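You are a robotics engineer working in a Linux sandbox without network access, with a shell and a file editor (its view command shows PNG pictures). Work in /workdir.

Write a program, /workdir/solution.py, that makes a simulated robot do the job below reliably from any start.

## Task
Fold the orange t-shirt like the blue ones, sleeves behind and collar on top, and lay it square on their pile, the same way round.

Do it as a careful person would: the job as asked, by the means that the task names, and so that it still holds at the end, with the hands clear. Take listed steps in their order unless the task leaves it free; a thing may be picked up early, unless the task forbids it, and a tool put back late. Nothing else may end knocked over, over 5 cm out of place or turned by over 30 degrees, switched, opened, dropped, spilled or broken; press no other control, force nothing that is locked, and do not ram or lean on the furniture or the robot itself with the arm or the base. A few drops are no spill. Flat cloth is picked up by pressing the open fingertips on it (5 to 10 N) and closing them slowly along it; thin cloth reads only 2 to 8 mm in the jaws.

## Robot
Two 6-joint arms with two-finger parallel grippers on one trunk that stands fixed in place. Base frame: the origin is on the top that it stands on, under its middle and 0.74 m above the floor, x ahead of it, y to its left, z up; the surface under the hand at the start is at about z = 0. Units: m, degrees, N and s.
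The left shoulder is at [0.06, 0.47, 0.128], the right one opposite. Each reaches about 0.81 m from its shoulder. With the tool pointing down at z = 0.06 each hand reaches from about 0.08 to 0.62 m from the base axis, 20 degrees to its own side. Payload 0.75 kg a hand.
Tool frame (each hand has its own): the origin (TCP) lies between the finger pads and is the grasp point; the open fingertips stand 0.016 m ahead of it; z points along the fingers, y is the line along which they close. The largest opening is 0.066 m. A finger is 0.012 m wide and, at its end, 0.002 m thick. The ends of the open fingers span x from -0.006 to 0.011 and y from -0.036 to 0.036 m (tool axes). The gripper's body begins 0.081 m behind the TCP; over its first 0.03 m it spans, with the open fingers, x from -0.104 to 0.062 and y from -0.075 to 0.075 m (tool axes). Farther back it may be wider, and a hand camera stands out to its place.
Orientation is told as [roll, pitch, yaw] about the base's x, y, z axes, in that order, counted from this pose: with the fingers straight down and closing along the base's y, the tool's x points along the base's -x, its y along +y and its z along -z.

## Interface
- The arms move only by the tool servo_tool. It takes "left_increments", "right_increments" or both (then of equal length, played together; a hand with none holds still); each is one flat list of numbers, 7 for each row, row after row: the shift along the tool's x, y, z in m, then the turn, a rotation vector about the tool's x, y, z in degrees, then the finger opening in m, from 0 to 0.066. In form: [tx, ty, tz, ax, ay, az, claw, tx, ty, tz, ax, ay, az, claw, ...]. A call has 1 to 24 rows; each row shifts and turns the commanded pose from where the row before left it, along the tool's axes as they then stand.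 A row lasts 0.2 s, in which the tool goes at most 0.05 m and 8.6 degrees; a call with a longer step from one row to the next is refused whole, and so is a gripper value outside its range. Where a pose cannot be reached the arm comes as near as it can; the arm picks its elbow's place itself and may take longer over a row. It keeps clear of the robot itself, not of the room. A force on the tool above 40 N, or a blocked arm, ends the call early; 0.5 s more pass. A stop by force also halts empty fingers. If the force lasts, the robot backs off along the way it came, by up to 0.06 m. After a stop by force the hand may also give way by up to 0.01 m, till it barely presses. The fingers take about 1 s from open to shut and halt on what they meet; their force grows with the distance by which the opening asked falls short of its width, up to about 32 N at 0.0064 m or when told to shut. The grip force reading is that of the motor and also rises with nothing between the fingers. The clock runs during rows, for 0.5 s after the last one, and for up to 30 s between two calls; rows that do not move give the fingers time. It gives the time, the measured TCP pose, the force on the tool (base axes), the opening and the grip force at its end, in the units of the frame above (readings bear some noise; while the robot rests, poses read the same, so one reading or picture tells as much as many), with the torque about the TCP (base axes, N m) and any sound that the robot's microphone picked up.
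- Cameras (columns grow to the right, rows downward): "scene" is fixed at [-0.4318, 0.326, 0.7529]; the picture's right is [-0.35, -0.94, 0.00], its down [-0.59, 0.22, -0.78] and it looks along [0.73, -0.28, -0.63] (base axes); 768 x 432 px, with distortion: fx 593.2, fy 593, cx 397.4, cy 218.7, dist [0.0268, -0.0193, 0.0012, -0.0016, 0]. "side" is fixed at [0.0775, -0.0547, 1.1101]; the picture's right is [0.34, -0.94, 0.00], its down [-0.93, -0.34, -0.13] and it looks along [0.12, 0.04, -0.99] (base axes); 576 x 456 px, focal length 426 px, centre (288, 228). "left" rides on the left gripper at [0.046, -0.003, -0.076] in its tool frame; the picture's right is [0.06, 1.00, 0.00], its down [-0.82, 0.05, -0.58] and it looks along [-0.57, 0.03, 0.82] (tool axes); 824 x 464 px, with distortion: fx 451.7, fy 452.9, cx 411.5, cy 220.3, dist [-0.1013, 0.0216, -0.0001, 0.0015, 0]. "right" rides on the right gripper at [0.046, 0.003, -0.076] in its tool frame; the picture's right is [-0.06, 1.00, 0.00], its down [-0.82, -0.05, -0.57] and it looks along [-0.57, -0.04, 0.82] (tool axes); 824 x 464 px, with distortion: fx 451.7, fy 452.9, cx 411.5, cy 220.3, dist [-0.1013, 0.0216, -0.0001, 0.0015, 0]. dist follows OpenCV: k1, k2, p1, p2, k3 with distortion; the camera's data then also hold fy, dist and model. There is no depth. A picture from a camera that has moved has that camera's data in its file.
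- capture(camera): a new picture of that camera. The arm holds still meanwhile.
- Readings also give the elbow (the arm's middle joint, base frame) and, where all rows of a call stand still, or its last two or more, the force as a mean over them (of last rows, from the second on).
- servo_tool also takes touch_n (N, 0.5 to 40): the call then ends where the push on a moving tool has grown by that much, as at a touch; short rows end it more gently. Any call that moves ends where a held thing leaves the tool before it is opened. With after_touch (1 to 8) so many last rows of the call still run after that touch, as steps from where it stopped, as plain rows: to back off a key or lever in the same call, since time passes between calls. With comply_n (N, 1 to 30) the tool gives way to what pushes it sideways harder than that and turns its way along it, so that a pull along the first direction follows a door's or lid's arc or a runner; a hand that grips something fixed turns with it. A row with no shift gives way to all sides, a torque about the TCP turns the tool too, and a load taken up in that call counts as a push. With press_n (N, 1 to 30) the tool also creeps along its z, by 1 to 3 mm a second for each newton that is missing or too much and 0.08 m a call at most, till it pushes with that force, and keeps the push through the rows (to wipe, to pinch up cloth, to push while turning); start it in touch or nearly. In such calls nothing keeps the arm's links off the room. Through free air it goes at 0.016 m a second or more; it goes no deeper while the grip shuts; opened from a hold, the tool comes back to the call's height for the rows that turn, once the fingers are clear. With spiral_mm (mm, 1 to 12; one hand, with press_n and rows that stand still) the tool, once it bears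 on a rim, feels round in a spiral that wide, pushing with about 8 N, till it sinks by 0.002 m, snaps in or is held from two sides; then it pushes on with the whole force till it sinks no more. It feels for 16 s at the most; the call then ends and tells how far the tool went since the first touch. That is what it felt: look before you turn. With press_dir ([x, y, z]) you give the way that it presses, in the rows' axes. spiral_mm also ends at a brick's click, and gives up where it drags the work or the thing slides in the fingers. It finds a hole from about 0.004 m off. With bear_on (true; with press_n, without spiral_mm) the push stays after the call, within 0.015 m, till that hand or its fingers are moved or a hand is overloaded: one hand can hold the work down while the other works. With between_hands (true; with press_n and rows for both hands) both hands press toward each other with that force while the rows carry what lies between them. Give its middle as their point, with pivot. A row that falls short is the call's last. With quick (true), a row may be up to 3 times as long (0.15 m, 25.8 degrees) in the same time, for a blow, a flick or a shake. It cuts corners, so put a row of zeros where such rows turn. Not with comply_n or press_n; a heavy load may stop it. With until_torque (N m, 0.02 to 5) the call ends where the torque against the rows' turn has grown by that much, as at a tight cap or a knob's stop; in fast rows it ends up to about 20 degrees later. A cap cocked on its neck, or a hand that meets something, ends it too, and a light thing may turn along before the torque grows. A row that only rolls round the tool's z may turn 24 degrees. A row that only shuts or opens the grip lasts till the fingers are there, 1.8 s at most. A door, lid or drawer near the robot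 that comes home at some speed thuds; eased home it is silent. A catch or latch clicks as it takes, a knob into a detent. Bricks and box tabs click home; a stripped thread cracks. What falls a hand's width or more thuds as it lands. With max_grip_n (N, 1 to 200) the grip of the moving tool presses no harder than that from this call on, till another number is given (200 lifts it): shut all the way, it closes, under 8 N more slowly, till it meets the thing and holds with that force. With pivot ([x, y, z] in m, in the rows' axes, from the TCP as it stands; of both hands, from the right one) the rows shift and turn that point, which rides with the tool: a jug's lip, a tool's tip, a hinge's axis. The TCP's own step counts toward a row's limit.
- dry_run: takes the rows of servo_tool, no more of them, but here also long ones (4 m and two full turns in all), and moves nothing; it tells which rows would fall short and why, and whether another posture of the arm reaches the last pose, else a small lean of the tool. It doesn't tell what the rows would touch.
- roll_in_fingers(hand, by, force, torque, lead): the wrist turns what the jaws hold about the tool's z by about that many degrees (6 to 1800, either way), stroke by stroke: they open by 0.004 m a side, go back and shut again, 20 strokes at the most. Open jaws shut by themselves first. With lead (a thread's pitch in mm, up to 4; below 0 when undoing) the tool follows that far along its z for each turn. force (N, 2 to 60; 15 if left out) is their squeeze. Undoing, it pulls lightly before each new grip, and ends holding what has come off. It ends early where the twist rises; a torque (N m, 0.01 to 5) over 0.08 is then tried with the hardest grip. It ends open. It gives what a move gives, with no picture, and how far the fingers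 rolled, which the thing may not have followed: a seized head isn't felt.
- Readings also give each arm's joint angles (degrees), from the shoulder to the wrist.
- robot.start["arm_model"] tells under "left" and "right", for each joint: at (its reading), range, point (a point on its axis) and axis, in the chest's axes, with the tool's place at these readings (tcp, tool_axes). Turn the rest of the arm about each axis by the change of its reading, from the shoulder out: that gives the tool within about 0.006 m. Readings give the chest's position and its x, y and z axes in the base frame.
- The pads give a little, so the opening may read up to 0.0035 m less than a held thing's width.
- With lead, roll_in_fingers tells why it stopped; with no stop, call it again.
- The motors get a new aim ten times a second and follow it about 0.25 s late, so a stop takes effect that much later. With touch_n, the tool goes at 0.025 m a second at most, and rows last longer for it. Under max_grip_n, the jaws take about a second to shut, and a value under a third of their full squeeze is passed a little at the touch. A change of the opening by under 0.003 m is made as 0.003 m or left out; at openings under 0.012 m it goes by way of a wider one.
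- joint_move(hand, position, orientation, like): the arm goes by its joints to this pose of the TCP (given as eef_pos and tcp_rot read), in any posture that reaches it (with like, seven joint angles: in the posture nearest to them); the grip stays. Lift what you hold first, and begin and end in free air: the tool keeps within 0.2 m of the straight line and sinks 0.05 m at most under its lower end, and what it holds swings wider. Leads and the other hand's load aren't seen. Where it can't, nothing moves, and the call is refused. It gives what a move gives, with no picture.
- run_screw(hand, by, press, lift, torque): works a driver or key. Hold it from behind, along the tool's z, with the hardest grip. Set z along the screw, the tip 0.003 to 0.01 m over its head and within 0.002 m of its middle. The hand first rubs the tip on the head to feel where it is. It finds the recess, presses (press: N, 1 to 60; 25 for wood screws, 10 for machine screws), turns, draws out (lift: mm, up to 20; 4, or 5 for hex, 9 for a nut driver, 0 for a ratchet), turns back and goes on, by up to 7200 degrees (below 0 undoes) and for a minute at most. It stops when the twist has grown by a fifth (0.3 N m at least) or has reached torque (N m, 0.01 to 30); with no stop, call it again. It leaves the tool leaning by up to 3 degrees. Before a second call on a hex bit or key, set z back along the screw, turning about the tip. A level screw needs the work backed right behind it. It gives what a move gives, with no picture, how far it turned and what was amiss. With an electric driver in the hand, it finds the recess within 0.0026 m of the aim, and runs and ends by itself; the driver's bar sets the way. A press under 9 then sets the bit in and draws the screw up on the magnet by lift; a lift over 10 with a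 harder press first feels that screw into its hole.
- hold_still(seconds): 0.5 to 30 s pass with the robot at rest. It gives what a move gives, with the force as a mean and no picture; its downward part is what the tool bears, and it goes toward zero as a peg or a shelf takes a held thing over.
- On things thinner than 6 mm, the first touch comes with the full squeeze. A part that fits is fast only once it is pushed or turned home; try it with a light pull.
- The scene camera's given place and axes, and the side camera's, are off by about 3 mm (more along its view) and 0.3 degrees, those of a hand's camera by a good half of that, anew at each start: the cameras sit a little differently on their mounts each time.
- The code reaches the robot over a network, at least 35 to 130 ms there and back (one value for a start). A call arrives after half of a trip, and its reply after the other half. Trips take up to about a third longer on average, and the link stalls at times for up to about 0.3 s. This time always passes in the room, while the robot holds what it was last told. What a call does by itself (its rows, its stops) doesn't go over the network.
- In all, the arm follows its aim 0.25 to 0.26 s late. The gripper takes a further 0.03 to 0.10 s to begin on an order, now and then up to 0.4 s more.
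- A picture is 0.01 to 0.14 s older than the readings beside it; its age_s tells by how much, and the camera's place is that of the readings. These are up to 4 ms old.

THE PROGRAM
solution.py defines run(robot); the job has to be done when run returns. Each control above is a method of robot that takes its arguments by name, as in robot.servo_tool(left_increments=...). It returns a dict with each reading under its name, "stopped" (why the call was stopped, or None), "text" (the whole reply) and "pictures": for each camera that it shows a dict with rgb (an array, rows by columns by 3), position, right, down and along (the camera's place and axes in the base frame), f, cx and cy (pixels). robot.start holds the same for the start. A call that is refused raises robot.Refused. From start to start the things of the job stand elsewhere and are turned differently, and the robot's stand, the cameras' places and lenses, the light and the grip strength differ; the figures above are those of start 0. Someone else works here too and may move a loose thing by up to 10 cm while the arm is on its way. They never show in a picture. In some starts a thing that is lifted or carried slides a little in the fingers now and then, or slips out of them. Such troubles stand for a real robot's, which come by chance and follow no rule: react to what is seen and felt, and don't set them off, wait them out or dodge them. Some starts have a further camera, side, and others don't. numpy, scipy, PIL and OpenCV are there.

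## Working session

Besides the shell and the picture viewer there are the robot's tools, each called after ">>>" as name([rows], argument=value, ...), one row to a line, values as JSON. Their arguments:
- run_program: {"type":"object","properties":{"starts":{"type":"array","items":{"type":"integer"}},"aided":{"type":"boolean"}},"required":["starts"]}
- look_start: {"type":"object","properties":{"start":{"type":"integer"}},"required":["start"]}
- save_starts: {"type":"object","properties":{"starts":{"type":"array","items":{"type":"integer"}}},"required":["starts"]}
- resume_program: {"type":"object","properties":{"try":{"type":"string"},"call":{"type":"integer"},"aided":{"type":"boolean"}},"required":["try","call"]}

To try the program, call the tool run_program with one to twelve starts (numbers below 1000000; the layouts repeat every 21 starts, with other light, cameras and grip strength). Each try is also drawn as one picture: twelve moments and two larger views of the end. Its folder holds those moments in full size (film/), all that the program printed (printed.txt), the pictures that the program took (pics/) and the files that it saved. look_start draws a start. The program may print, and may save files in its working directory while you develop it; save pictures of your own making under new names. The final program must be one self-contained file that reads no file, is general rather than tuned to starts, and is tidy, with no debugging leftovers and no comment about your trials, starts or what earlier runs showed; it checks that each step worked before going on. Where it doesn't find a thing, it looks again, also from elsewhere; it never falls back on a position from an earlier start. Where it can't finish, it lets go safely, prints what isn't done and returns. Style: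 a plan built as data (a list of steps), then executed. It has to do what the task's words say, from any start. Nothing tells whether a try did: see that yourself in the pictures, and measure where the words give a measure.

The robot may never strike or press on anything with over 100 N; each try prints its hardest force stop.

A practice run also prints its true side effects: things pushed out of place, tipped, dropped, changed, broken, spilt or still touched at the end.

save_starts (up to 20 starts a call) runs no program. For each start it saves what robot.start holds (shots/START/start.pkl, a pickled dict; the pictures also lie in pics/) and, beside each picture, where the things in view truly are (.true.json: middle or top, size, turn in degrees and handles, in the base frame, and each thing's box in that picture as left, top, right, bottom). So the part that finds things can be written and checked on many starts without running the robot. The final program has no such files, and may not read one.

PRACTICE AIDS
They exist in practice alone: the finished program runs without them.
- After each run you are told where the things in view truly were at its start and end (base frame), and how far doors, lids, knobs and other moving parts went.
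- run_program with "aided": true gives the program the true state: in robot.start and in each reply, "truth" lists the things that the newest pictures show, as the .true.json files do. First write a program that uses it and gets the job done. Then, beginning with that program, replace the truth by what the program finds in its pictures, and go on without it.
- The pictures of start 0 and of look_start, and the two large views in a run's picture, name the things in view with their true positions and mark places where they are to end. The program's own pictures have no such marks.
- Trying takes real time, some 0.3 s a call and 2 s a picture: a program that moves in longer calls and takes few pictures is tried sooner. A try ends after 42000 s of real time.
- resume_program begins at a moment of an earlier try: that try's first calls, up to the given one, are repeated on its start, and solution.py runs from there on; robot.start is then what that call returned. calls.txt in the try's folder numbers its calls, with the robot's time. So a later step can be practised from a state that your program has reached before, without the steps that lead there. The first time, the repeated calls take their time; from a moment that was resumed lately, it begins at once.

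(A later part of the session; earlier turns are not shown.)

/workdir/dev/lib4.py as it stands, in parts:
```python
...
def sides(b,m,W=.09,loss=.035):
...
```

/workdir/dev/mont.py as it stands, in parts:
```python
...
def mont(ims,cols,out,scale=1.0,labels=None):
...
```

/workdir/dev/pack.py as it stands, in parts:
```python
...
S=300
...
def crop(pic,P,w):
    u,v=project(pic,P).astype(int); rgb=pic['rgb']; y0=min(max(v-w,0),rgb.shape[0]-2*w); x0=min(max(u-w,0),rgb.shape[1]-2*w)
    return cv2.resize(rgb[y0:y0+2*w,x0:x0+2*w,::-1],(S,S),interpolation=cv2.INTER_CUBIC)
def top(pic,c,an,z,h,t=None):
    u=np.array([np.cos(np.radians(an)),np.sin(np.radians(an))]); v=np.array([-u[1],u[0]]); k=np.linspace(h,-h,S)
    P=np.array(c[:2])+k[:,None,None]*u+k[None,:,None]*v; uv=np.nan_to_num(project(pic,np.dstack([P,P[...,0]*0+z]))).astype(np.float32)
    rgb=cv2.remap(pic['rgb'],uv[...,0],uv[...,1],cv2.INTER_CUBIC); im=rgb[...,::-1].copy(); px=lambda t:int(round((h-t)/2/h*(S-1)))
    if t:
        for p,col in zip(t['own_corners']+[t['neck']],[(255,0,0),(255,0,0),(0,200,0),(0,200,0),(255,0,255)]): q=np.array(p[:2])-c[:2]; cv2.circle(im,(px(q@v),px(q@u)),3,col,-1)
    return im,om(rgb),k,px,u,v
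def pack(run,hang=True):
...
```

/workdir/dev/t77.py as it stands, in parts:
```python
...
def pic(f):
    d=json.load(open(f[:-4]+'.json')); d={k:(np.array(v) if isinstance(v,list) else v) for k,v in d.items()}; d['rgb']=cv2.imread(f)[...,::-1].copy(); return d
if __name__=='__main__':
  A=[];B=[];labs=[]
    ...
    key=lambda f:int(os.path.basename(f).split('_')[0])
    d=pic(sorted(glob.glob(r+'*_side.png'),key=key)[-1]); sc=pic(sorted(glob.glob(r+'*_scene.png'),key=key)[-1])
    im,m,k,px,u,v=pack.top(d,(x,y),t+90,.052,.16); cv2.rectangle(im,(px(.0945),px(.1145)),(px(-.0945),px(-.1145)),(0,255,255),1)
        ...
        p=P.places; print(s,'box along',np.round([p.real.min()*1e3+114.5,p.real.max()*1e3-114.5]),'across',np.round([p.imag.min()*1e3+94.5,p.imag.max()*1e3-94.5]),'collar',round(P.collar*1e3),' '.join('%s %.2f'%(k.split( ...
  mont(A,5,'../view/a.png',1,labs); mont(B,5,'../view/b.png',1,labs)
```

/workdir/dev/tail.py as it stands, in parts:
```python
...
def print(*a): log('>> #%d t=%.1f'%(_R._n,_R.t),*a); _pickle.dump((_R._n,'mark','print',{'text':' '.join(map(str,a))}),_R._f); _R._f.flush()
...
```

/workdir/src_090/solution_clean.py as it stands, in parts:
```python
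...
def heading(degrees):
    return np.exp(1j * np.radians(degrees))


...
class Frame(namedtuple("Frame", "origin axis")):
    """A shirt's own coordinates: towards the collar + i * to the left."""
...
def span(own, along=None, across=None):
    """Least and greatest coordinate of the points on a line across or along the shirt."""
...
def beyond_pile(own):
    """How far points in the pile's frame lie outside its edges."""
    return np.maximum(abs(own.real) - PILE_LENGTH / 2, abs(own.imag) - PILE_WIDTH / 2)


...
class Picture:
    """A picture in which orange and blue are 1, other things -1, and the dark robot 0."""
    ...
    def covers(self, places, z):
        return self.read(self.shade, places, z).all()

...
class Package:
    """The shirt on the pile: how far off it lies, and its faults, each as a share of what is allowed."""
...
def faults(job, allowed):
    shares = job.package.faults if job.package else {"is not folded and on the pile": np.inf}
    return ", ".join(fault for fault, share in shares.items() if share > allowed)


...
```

>>> run_program(starts=[8422,8423,8424,8425,8426,8427,8428,8429,8430,8431])

```text
start 8422: the program ran to its end; ended at 868 s after 582 calls; force stops 0; side effects: none; picture: runs/090_start8422/film.png
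truly, at the start (base frame, m): orange t-shirt middle [0.12, 0.149, 0.028], its own corners (two of the hem, then the upper outer ends) [[0.072, 0.13, 0.002], [0.106, 0.181, 0.002], [0.073, 0.21, 0.01], [0.118, 0.08, 0.001]], the middle of its top edge [0.182, 0.154, 0.016], 20% lying open; shallow washing basket middle [0.43, 0.6, 0.03], turned -90.0 degrees; folded blue t-shirt middle [0.073, -0.228, 0.031], turned -75.0 degrees
truly, at the end (base frame, m): orange t-shirt middle [0.065, -0.227, 0.055], its own corners (two of the hem, then the upper outer ends) [[0.129, -0.221, 0.05], [0.168, -0.248, 0.043], [0.072, -0.189, 0.046], [0.098, -0.256, 0.051]], the middle of its top edge [0.173, -0.195, 0.043], 27% lying open; shallow washing basket middle [0.43, 0.6, 0.03], turned -90.0 degrees
draw the shirt out
draw the shirt out
draw the shirt out
draw the shirt out
open it by its ends
draw the shirt out
open it by its ends
open it by hem and sleeve
lay it across by a shoulder
spread it face up
fold the hem behind
lay it on the pile with the sleeves behind
  the shirt sticks out, is not square
take it back off the pile
  stopped in row 1 (right hand): the held thing left the tool; the commanded pose is now the measured one
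open it by its ends
draw the shirt out
draw the shirt out
draw the shirt out
open it by its ends
draw the shirt out
draw the shirt out
draw the shirt out
open it by its ends
draw the shirt out
draw the shirt out
open it by its ends
lay it across by a shoulder
spread it face up
spread it face up
fold the hem behind
lay it on the pile with the sleeves behind
The shirt lies folded on the pile.

start 8423: the program ran to its end; ended at 874 s after 579 calls; force stops 0; side effects: none; picture: runs/090_start8423/film.png
truly, at the start (base frame, m): orange t-shirt middle [0.147, 0.06, 0.028], its own corners (two of the hem, then the upper outer ends) [[0.117, 0.018, 0.002], [0.117, 0.08, 0.002], [0.075, 0.087, 0.01], [0.182, 0.001, 0.001]], the middle of its top edge [0.196, 0.098, 0.015], 20% lying open; folded blue t-shirt middle [0.207, -0.188, 0.031], turned -96.0 degrees; folded blue t-shirt middle [0.206, -0.19, 0.01], turned -99.0 degrees
truly, at the end (base frame, m): orange t-shirt middle [0.192, -0.189, 0.055], its own corners (two of the hem, then the upper outer ends) [[0.264, -0.18, 0.051], [0.261, -0.192, 0.051], [0.228, -0.156, 0.042], [0.198, -0.232, 0.061]], the middle of its top edge [0.314, -0.208, 0.043], 28% lying open; shallow washing basket middle [0.43, 0.6, 0.03], turned -90.0 degrees
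draw the shirt out
open it by its ends
open it by hem and sleeve
lay it across by a shoulder
spread it face up
spread it face up
fold the hem behind
lay it on the pile with the sleeves behind
  the shirt sticks out, has its collar off the middle
take it back off the pile
spread it face up
spread it face up
spread it face up
fold the hem behind
lay it on the pile with the sleeves behind
  the shirt sticks out
take it back off the pile
spread it face up
spread it face up
spread it face up
open it by hem and sleeve
lay it across by a shoulder
open it by hem and sleeve
draw the shirt out
open it by its ends
lay it across by a shoulder
turn it over
spread it face up
spread it face up
spread it face up
fold the hem behind
lay it on the pile with the sleeves behind
The shirt lies folded on the pile.

start 8424: the program ran to its end; ended at 1393 s after 899 calls; force stops 0; side effects: none; picture: runs/090_start8424/film.png
truly, at the start (base frame, m): orange t-shirt middle [0.219, 0.025, 0.028], its own corners (two of the hem, then the upper outer ends) [[0.181, -0.01, 0.002], [0.194, 0.05, 0.002], [0.154, 0.066, 0.01], [0.242, -0.04, 0.001]], the middle of its top edge [0.275, 0.052, 0.016], 20% lying open; folded blue t-shirt middle [0.233, -0.251, 0.031], turned -104.0 degrees; folded blue t-shirt middle [0.231, -0.249, 0.01], turned -107.0 degrees; shallow washing basket middle [0.48, 0.55, 0.03], turned -90.0 degrees
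truly, at the end (base frame, m): orange t-shirt middle [0.227, -0.244, 0.055], its own corners (two of the hem, then the upper outer ends) [[0.274, -0.24, 0.052], [0.3, -0.259, 0.043], [0.259, -0.203, 0.042], [0.234, -0.279, 0.052]], the middle of its top edge [0.342, -0.274, 0.043], 27% lying open; shallow washing basket middle [0.48, 0.551, 0.03], turned -90.0 degrees; folded blue t-shirt middle [0.233, -0.251, 0.031], turned -104.0 degrees; folded blue t-shirt middle [0.231, -0.249, 0.01], turned -107.0 degrees
draw the shirt out
open it by its ends
draw the shirt out
open it by its ends
open it by hem and sleeve
draw the shirt out
open it by its ends
open it by hem and sleeve
lay it across by a shoulder
open it by hem and sleeve
lay it across by a shoulder
spread it face up
spread it face up
fold the hem behind
spread it face up
draw the shirt out
open it by its ends
lay it across by a shoulder
spread it face up
spread it face up
fold the hem behind
lay it on the pile with the sleeves behind
  the shirt differs from the pile in size
take it back off the pile
spread it face up
fold the hem behind
lay it on the pile with the sleeves behind
  the shirt differs from the pile in size
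take it back off the pile
spread it face up
spread it face up
spread it face up
spread it face up
  the place to pinch is out of reach
open it by hem and sleeve
lay it across by a shoulder
  stopped in row 21 (left hand): the held thing left the tool; the commanded pose is now the measured one
draw the shirt out
open it by its ends
lay it across by a shoulder
turn it over
spread it face up
spread it face up
fold the hem behind
lay it on the pile with the sleeves behind
The shirt lies folded on the pile.

start 8425: the program ran to its end; ended at 495 s after 320 calls; force stops 0; side effects: none; picture: runs/090_start8425/film.png
truly, at the start (base frame, m): orange t-shirt middle [0.069, 0.162, 0.028], its own corners (two of the hem, then the upper outer ends) [[0.037, 0.122, 0.002], [0.041, 0.184, 0.002], [-0.001, 0.193, 0.01], [0.102, 0.102, 0.001]], the middle of its top edge [0.121, 0.197, 0.015], 20% lying open; shallow washing basket middle [0.43, 0.65, 0.03], turned -90.0 degrees; folded blue t-shirt middle [0.099, -0.216, 0.031], turned -107.0 degrees; folded blue t-shirt middle [0.097, -0.212, 0.01], turned -109.0 degrees
truly, at the end (base frame, m): orange t-shirt middle [0.082, -0.199, 0.054], its own corners (two of the hem, then the upper outer ends) [[0.193, -0.204, 0.043], [0.152, -0.212, 0.043], [0.117, -0.142, 0.043], [0.088, -0.244, 0.052]], the middle of its top edge [0.188, -0.242, 0.043], 27% lying open; shallow washing basket middle [0.43, 0.65, 0.03], turned -90.0 degrees
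draw the shirt out
draw the shirt out
open it by its ends
draw the shirt out
draw the shirt out
open it by its ends
draw the shirt out
open it by its ends
lay it across by a shoulder
open it by hem and sleeve
open it by hem and sleeve
lay it across by a shoulder
spread it face up
spread it face up
fold the hem behind
lay it on the pile with the sleeves behind
The shirt lies folded on the pile.

start 8426: the program ran to its end; ended at 1199 s after 768 calls; force stops 0; side effects: none; picture: runs/090_start8426/film.png
truly, at the start (base frame, m): orange t-shirt middle [0.237, 0.173, 0.028], its own corners (two of the hem, then the upper outer ends) [[0.193, 0.146, 0.002], [0.218, 0.202, 0.002], [0.182, 0.226, 0.01], [0.246, 0.104, 0.001]], the middle of its top edge [0.298, 0.187, 0.016], 20% lying open; folded blue t-shirt middle [0.24, -0.265, 0.031], turned -90.0 degrees; folded blue t-shirt middle [0.239, -0.263, 0.01], turned -92.0 degrees; shallow washing basket middle [0.48, 0.65, 0.03], turned -90.0 degrees
truly, at the end (base frame, m): orange t-shirt middle [0.246, -0.274, 0.059], its own corners (two of the hem, then the upper outer ends) [[0.29, -0.242, 0.056], [0.289, -0.261, 0.052], [0.296, -0.261, 0.055], [0.255, -0.303, 0.069]], the middle of its top edge [0.352, -0.282, 0.043], 26% lying open; shallow washing basket middle [0.48, 0.65, 0.03], turned -90.0 degrees; folded blue t-shirt middle [0.241, -0.265, 0.031], turned -90.0 degrees; folded blue t-shirt middle [0.239, -0.263, 0.01], turned -92.0 degrees
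draw the shirt out
open it by its ends
lay it across by a shoulder
spread it face up
fold the hem behind
lay it on the pile with the sleeves behind
  the shirt sticks out
take it back off the pile
spread it face up
spread it face up
spread it face up
spread it face up
spread it face up
open it by hem and sleeve
lay it across by a shoulder
draw the shirt out
open it by its ends
lay it across by a shoulder
spread it face up
spread it face up
fold the hem behind
lay it on the pile with the sleeves behind
  the shirt differs from the pile in size, sticks out, has a fold across its print, is not smooth
take it back off the pile
spread it face up
lay it across by a shoulder
spread it face up
spread it face up
fold the hem behind
lay it on the pile with the sleeves behind
  the shirt sticks out, is not smooth
take it back off the pile
spread it face up
spread it face up
fold the hem behind
lay it on the pile with the sleeves behind
  the shirt has an edge off the pile's, differs from the pile in size, sticks out, has its collar off the middle, is not smooth
take it back off the pile
spread it face up
open it by hem and sleeve
lay it across by a shoulder
spread it face up
spread it face up
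spread it face up
fold the hem behind
lay it on the pile with the sleeves behind
The shirt lies folded on the pile.

start 8427: the program ran to its end; ended at 161 s after 116 calls; force stops 0; side effects: none; picture: runs/090_start8427/film.png
truly, at the start (base frame, m): orange t-shirt middle [0.232, 0.161, 0.028], its own corners (two of the hem, then the upper outer ends) [[0.19, 0.131, 0.002], [0.21, 0.189, 0.002], [0.171, 0.209, 0.01], [0.247, 0.094, 0.001]], the middle of its top edge [0.291, 0.182, 0.016], 20% lying open; shallow washing basket middle [0.48, 0.6, 0.03], turned -90.0 degrees; folded blue t-shirt middle [0.156, -0.177, 0.031], turned -97.0 degrees; folded blue t-shirt middle [0.154, -0.179, 0.01], turned -99.0 degrees
truly, at the end (base frame, m): orange t-shirt middle [0.148, -0.166, 0.055], its own corners (two of the hem, then the upper outer ends) [[0.222, -0.163, 0.045], [0.24, -0.191, 0.043], [0.201, -0.115, 0.043], [0.156, -0.203, 0.051]], the middle of its top edge [0.26, -0.194, 0.047], 27% lying open; shallow washing basket middle [0.48, 0.6, 0.03], turned -90.0 degrees
draw the shirt out
open it by its ends
lay it across by a shoulder
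spread it face up
fold the hem behind
lay it on the pile with the sleeves behind
The shirt lies folded on the pile.

start 8428: the program ran to its end; ended at 2288 s after 1469 calls; force stops 0; side effects: none; picture: runs/090_start8428/film.png
truly, at the start (base frame, m): orange t-shirt middle [0.158, 0.177, 0.028], its own corners (two of the hem, then the upper outer ends) [[0.121, 0.141, 0.002], [0.133, 0.201, 0.002], [0.092, 0.215, 0.01], [0.183, 0.112, 0.001]], the middle of its top edge [0.214, 0.205, 0.015], 20% lying open; folded blue t-shirt middle [0.24, -0.138, 0.031], turned -64.0 degrees; folded blue t-shirt middle [0.237, -0.138, 0.01], turned -66.0 degrees
truly, at the end (base frame, m): orange t-shirt middle [0.221, -0.152, 0.057], its own corners (two of the hem, then the upper outer ends) [[0.295, -0.083, 0.046], [0.29, -0.113, 0.043], [0.22, -0.072, 0.045], [0.27, -0.167, 0.052]], the middle of its top edge [0.323, -0.113, 0.046], 24% lying open; shallow washing basket middle [0.48, 0.65, 0.03], turned -90.0 degrees
draw the shirt out
open it by its ends
open it by hem and sleeve
lay it across by a shoulder
spread it face up
open it by hem and sleeve
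  the place to pinch is out of reach
lay it across by a shoulder
draw the shirt out
draw the shirt out
open it by its ends
lay it across by a shoulder
draw the shirt out
open it by its ends
open it by hem and sleeve
lay it across by a shoulder
turn it over
spread it face up
  the place to pinch is out of reach
open it by hem and sleeve
draw the shirt out
open it by its ends
lay it across by a shoulder
turn it over
spread it face up
spread it face up
spread it face up
spread it face up
open it by hem and sleeve
lay it across by a shoulder
spread it face up
fold the hem behind
draw the shirt out
draw the shirt out
open it by its ends
draw the shirt out
draw the shirt out
draw the shirt out
open it by its ends
open it by hem and sleeve
lay it across by a shoulder
spread it face up
  the place to pinch is out of reach
open it by hem and sleeve
lay it across by a shoulder
draw the shirt out
open it by its ends
lay it across by a shoulder
  stopped in row 12 (right hand): the held thing left the tool; the commanded pose is now the measured one
open it by its ends
lay it across by a shoulder
open it by hem and sleeve
draw the shirt out
open it by its ends
lay it across by a shoulder
turn it over
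spread it face up
  the place to pinch is out of reach
open it by hem and sleeve
draw the shirt out
open it by its ends
draw the shirt out
draw the shirt out
draw the shirt out
open it by its ends
lay it across by a shoulder
turn it over
spread it face up
  the place to pinch is out of reach
open it by hem and sleeve
draw the shirt out
open it by its ends
lay it across by a shoulder
spread it face up
spread it face up
spread it face up
spread it face up
spread it face up
open it by hem and sleeve
lay it across by a shoulder
open it by hem and sleeve
draw the shirt out
open it by its ends
draw the shirt out
draw the shirt out
draw the shirt out
open it by its ends
lay it across by a shoulder
spread it face up
fold the hem behind
lay it on the pile with the sleeves behind
The shirt lies folded on the pile.

start 8429: the program ran to its end; ended at 1013 s after 636 calls; force stops 0; side effects: none; picture: runs/090_start8429/film.png
truly, at the start (base frame, m): orange t-shirt middle [0.148, 0.184, 0.028], its own corners (two of the hem, then the upper outer ends) [[0.115, 0.145, 0.002], [0.121, 0.206, 0.002], [0.079, 0.217, 0.01], [0.178, 0.121, 0.001]], the middle of its top edge [0.201, 0.217, 0.016], 20% lying open; folded blue t-shirt middle [0.199, -0.216, 0.031], turned -62.0 degrees; folded blue t-shirt middle [0.196, -0.217, 0.01], turned -65.0 degrees; shallow washing basket middle [0.48, 0.65, 0.03], turned -90.0 degrees
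truly, at the end (base frame, m): orange t-shirt middle [0.195, -0.212, 0.054], its own corners (two of the hem, then the upper outer ends) [[0.232, -0.17, 0.053], [0.283, -0.205, 0.055], [0.248, -0.151, 0.044], [0.204, -0.24, 0.06]], the middle of its top edge [0.302, -0.157, 0.041], 30% lying open; shallow washing basket middle [0.48, 0.65, 0.03], turned -90.0 degrees; folded blue t-shirt middle [0.202, -0.214, 0.031], turned -60.0 degrees
draw the shirt out
open it by its ends
lay it across by a shoulder
draw the shirt out
open it by its ends
open it by hem and sleeve
lay it across by a shoulder
draw the shirt out
open it by its ends
lay it across by a shoulder
open it by hem and sleeve
lay it across by a shoulder
open it by hem and sleeve
draw the shirt out
open it by its ends
lay it across by a shoulder
turn it over
spread it face up
spread it face up
fold the hem behind
lay it on the pile with the sleeves behind
  stopped in row 21 (right hand): the held thing left the tool; the commanded pose is now the measured one
draw the shirt out
draw the shirt out
open it by its ends
lay it across by a shoulder
spread it face up
fold the hem behind
lay it on the pile with the sleeves behind
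  the shirt has an edge off the pile's, sticks out
take it back off the pile
spread it face up
fold the hem behind
lay it on the pile with the sleeves behind
The shirt lies folded on the pile.

start 8430: the program ran to its end; ended at 207 s after 135 calls; force stops 0; side effects: none; picture: runs/090_start8430/film.png
truly, at the start (base frame, m): orange t-shirt middle [0.23, 0.156, 0.028], its own corners (two of the hem, then the upper outer ends) [[0.181, 0.14, 0.002], [0.218, 0.189, 0.002], [0.187, 0.22, 0.01], [0.224, 0.088, 0.001]], the middle of its top edge [0.292, 0.158, 0.016], 20% lying open; folded blue t-shirt middle [0.192, -0.201, 0.031], turned -108.0 degrees; folded blue t-shirt middle [0.19, -0.196, 0.01], turned -111.0 degrees; shallow washing basket middle [0.48, 0.65, 0.03], turned -90.0 degrees
truly, at the end (base frame, m): orange t-shirt middle [0.178, -0.193, 0.055], its own corners (two of the hem, then the upper outer ends) [[0.264, -0.221, 0.043], [0.264, -0.242, 0.043], [0.218, -0.154, 0.043], [0.168, -0.238, 0.051]], the middle of its top edge [0.278, -0.229, 0.05], 26% lying open; shallow washing basket middle [0.48, 0.65, 0.03], turned -90.0 degrees; folded blue t-shirt middle [0.192, -0.201, 0.031], turned -108.0 degrees
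draw the shirt out
open it by its ends
open it by hem and sleeve
lay it across by a shoulder
spread it face up
fold the hem behind
lay it on the pile with the sleeves behind
The shirt lies folded on the pile.

start 8431: the program ran to its end; ended at 1310 s after 852 calls; force stops 0; side effects: none; picture: runs/090_start8431/film.png
truly, at the start (base frame, m): orange t-shirt middle [0.168, 0.085, 0.028], its own corners (two of the hem, then the upper outer ends) [[0.119, 0.069, 0.002], [0.156, 0.118, 0.002], [0.126, 0.149, 0.01], [0.161, 0.016, 0.001]], the middle of its top edge [0.23, 0.085, 0.016], 20% lying open; folded blue t-shirt middle [0.252, -0.206, 0.031], turned -89.0 degrees; folded blue t-shirt middle [0.251, -0.203, 0.01], turned -92.0 degrees; shallow washing basket middle [0.48, 0.6, 0.03], turned -90.0 degrees
truly, at the end (base frame, m): orange t-shirt middle [0.246, -0.216, 0.055], its own corners (two of the hem, then the upper outer ends) [[0.319, -0.165, 0.047], [0.335, -0.219, 0.051], [0.311, -0.18, 0.049], [0.257, -0.247, 0.06]], the middle of its top edge [0.354, -0.215, 0.043], 28% lying open; shallow washing basket middle [0.48, 0.6, 0.03], turned -90.0 degrees; folded blue t-shirt middle [0.252, -0.206, 0.031], turned -89.0 degrees; folded blue t-shirt middle [0.251, -0.203, 0.01], turned -92.0 degrees
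draw the shirt out
open it by its ends
lay it across by a shoulder
draw the shirt out
open it by its ends
lay it across by a shoulder
lay it across by a shoulder
open it by hem and sleeve
draw the shirt out
open it by its ends
open it by hem and sleeve
lay it across by a shoulder
open it by hem and sleeve
lay it across by a shoulder
turn it over
turn it over
spread it face up
draw the shirt out
open it by its ends
draw the shirt out
open it by its ends
lay it across by a shoulder
turn it over
spread it face up
spread it face up
fold the hem behind
  stopped in row 13 (right hand): the held thing left the tool; the commanded pose is now the measured one
draw the shirt out
draw the shirt out
draw the shirt out
open it by its ends
lay it across by a shoulder
spread it face up
lay it across by a shoulder
draw the shirt out
open it by its ends
lay it across by a shoulder
turn it over
spread it face up
spread it face up
spread it face up
spread it face up
spread it face up
fold the hem behind
lay it on the pile with the sleeves behind
The shirt lies folded on the pile.
```

```bash
cd /workdir; cmp solution.py src_090/solution_clean.py && cmp solution.py runs/090_start8422/solution.py && echo same; for d in runs/090_*; do echo $d $(ls $d | tr '\n' ' ') $(ls $d/pics 2>/dev/null | grep png | sort -n | tail -3 | tr '\n' ' '); done; cd dev; cat > t91.py <<'EOF'
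from t77 import *
T={8422:(.073,-.228,-75),8423:(.207,-.188,-96),8424:(.233,-.251,-104),8425:(.099,-.216,-107),8426:(.241,-.265,-90),8427:(.156,-.177,-97),8428:(.24,-.138,-64),8429:(.202,-.214,-60),8430:(.192,-.201,-108),8431:(.252,-.206,-89)}
key=lambda f:int(os.path.basename(f).split('_')[0])
if __name__=='__main__':
  A=[];B=[];labs=[]
  for s,(x,y,t) in T.items():
    r='/workdir/runs/090_start%d/pics/'%s
    d=pic(sorted(glob.glob(r+'*_side.png'),key=key)[-1]); sc=pic(sorted(glob.glob(r+'*_scene.png'),key=key)[-1])
    im,m,k,px,u,v=pack.top(d,(x,y),t+90,.055,.16); cv2.rectangle(im,(px(.0905),px(.112)),(px(-.0905),px(-.112)),(0,255,255),1)
    A.append(im); B.append(pack.crop(sc,[x,y,.05],90)); labs.append(str(s))
    F=S.Frame(x+1j*y,S.heading(t+90)); Pc=S.Picture(d); P=S.Package(Pc,F)
    if P.offset is None: print(s,'not measurable from side'); continue
    q=P.places; ends=np.median([S.span(q,across=a) for a in(-.06,-.045,.045,.06)],0); sides=np.median([S.span(q,along=a) for a in(-.08,-.04,0,.04)],0)
    jut=np.max([ends[0]-q.real,q.real-ends[1],sides[0]-q.imag,q.imag-sides[1]])
    print(s,'full' if Pc.covers(F(1.15*S.PILE_OUTLINE),.055) else 'part','box %.0f x %.0f'%(np.ptp(q.real)*1e3,np.ptp(q.imag)*1e3),'edges',np.round(np.r_[ends-[-.112,.112],sides-[-.0905,.0905]]*1e3),'jut %.0f beyond %.0f collar %.0f'%(jut*1e3,S.beyond_pile(q).max()*1e3,P.collar*1e3),' '.join('%s %.2f'%(k.split()[-1][:6],v) for k,v in list(P.faults.items())[3:7]))
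  mont(A,5,'../view/a.png',1,labs); mont(B,5,'../view/b.png',1,labs)
EOF
rm -f ../view/a.png ../view/b.png; python3 t91.py
```

```text
same
runs/090_start8422 calls.txt film film.png pics printed.txt solution.py 615_side.png 616_scene.png 618_right.png
runs/090_start8423 calls.txt film film.png pics printed.txt solution.py 604_right.png 616_side.png 617_scene.png
runs/090_start8424 calls.txt film film.png pics printed.txt solution.py 930_right.png 942_side.png 943_scene.png
runs/090_start8425 calls.txt film film.png pics printed.txt solution.py 353_side.png 354_scene.png 356_right.png
runs/090_start8426 calls.txt film film.png pics printed.txt solution.py 796_right.png 805_side.png 806_scene.png
runs/090_start8427 calls.txt film film.png pics printed.txt solution.py 122_right.png 137_side.png 138_scene.png
runs/090_start8428 calls.txt film film.png pics printed.txt solution.py 1501_side.png 1502_scene.png 1504_right.png
runs/090_start8429 calls.txt film film.png pics printed.txt solution.py 672_scene.png 674_right.png 676_right.png
runs/090_start8430 calls.txt film film.png pics printed.txt solution.py 143_right.png 158_side.png 159_scene.png
runs/090_start8431 calls.txt film film.png pics printed.txt solution.py 881_right.png 893_side.png 894_scene.png
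8422 full box 236 x 192 edges [ 3.  2. -0.  5.] jut 8 beyond 10 collar 2 square 0.61 middle 0.09 print 0.57 smooth 0.82
8423 full box 248 x 188 edges [-3.  9. -0. -1.] jut 9 beyond 18 collar -10 square 0.53 middle 0.43 print -0.11 smooth 0.73
8424 full box 246 x 198 edges [ 6.  1. 10. 15.] jut 15 beyond 24 collar 0 square 1.09 middle 0.00 print -0.16 smooth 0.67
8425 full box 238 x 180 edges [-11.  -9.  14.   9.] jut 7 beyond 18 collar -10 square 0.51 middle 0.43 print -0.12 smooth 0.58
8426 full box 234 x 198 edges [ 12.   5. -12.  -8.] jut 13 beyond 23 collar -14 square 0.78 middle 0.61 print 0.19 smooth 0.82
8427 full box 232 x 192 edges [ 3.  1. 17. 14.] jut 8 beyond 20 collar -14 square 0.87 middle 0.61 print -0.03 smooth 0.54
8428 full box 228 x 178 edges [-16. -19.  -1. -16.] jut 8 beyond 18 collar -8 square 0.80 middle 0.35 print 0.41 smooth 0.88
8429 full box 244 x 206 edges [ 1.  7.  6. 10.] jut 11 beyond 20 collar -8 square 0.74 middle 0.35 print -0.18 smooth 0.69
8430 full box 222 x 190 edges [ 2. -6.  4.  6.] jut 5 beyond 8 collar -4 square 0.49 middle 0.17 print 0.43 smooth 0.69
8431 full box 244 x 196 edges [  0.  -4. -10.  -5.] jut 12 beyond 19 collar 0 square 0.26 middle 0.00 print 0.04 smooth 0.61
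```

View /workdir/view/a.png

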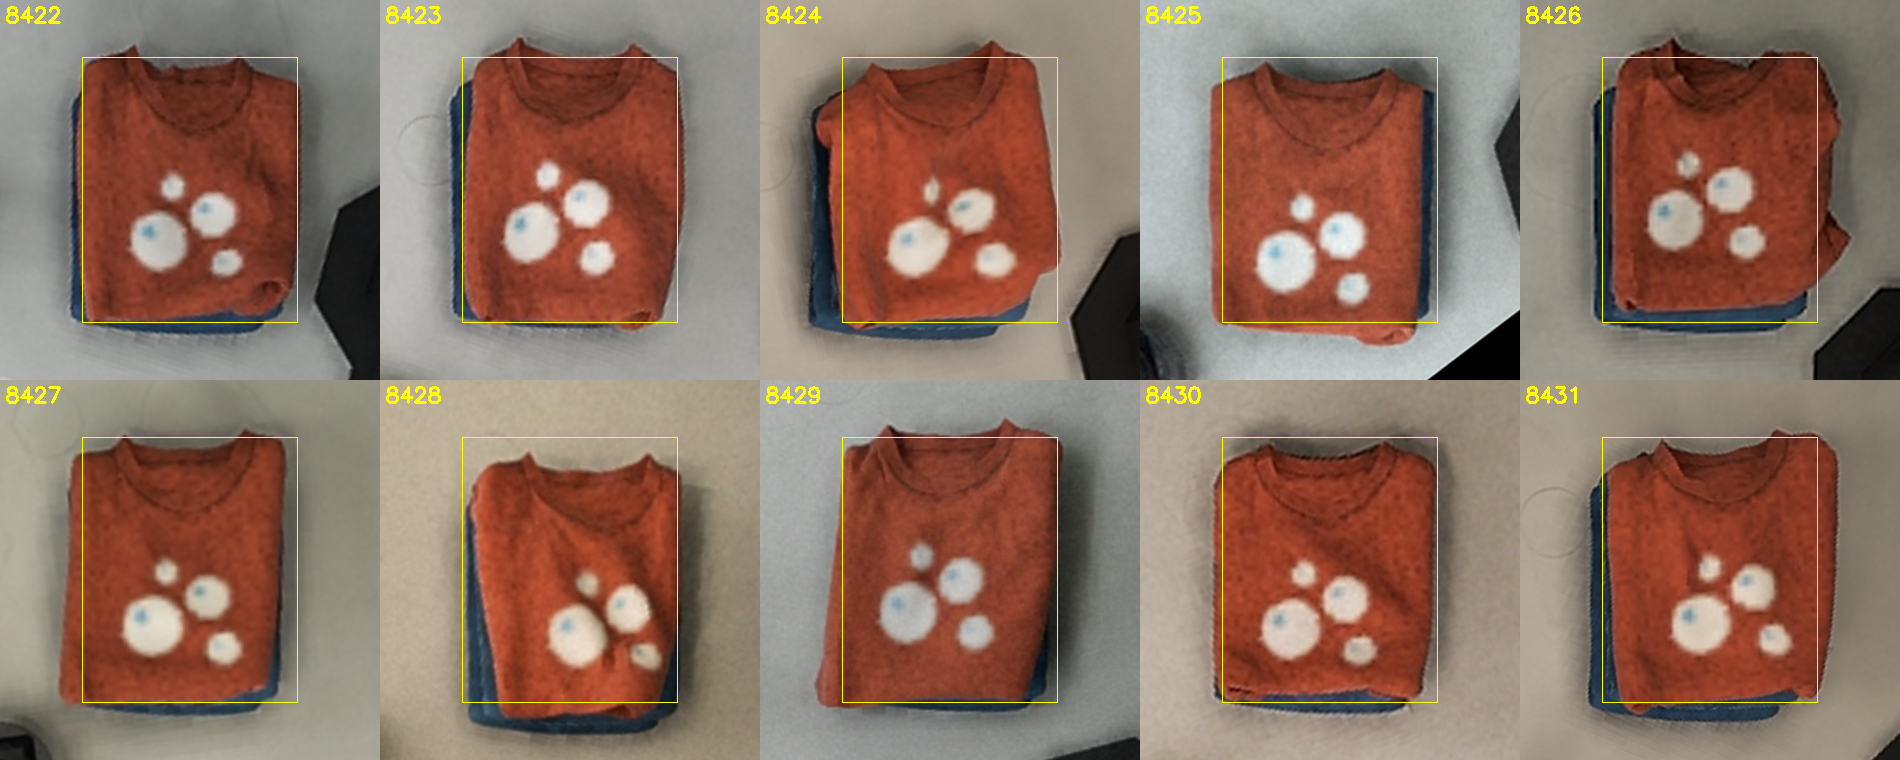

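View /workdir/view/b.png

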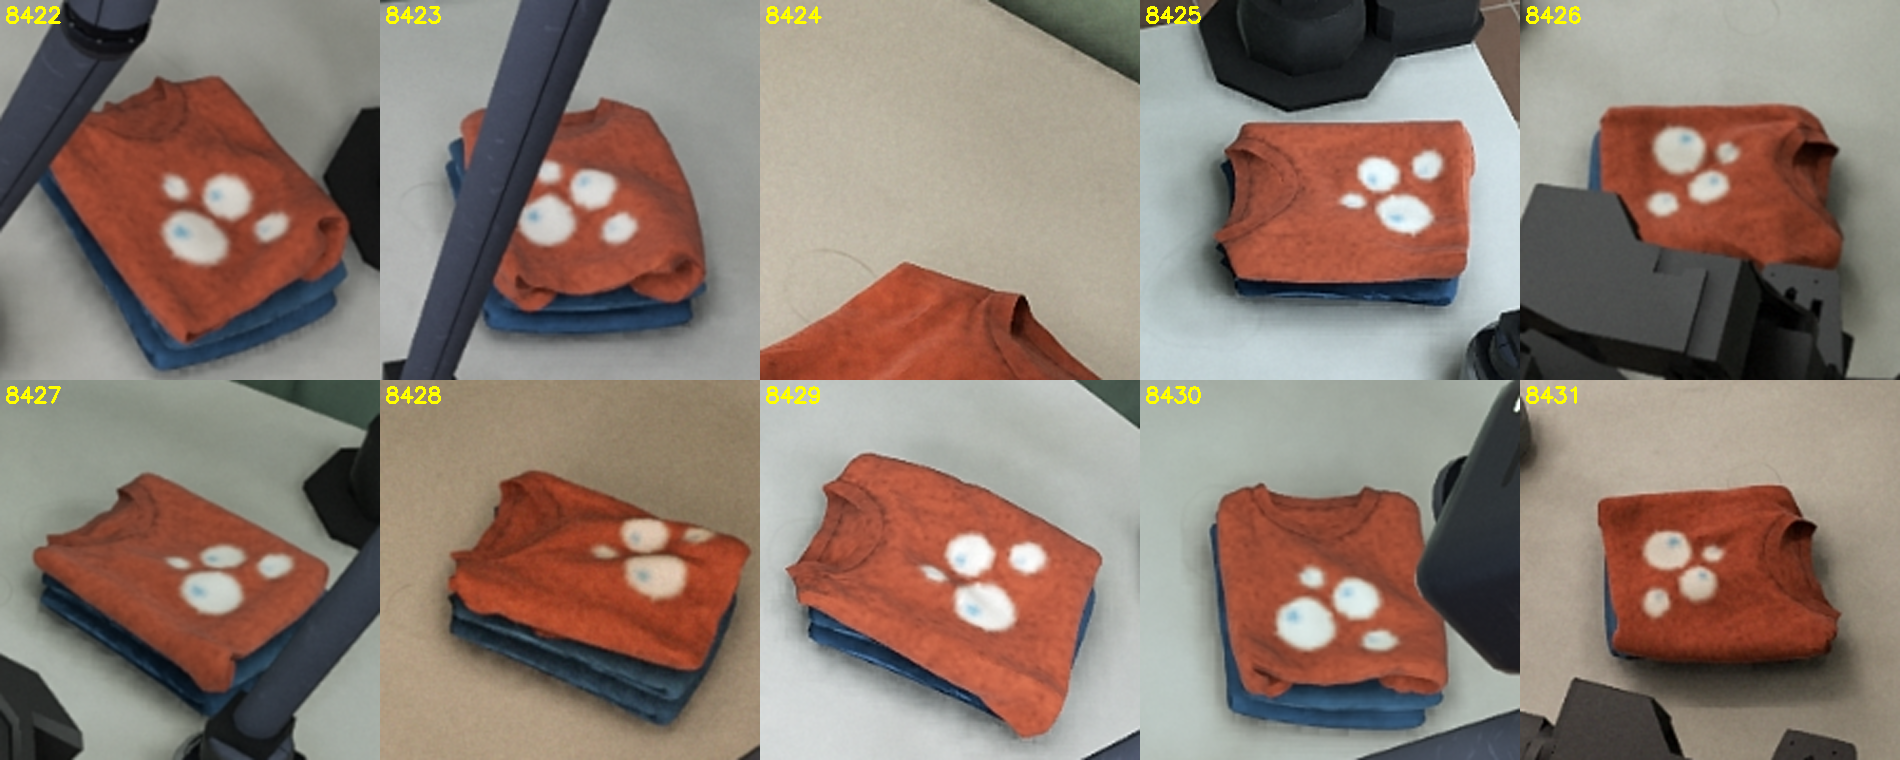

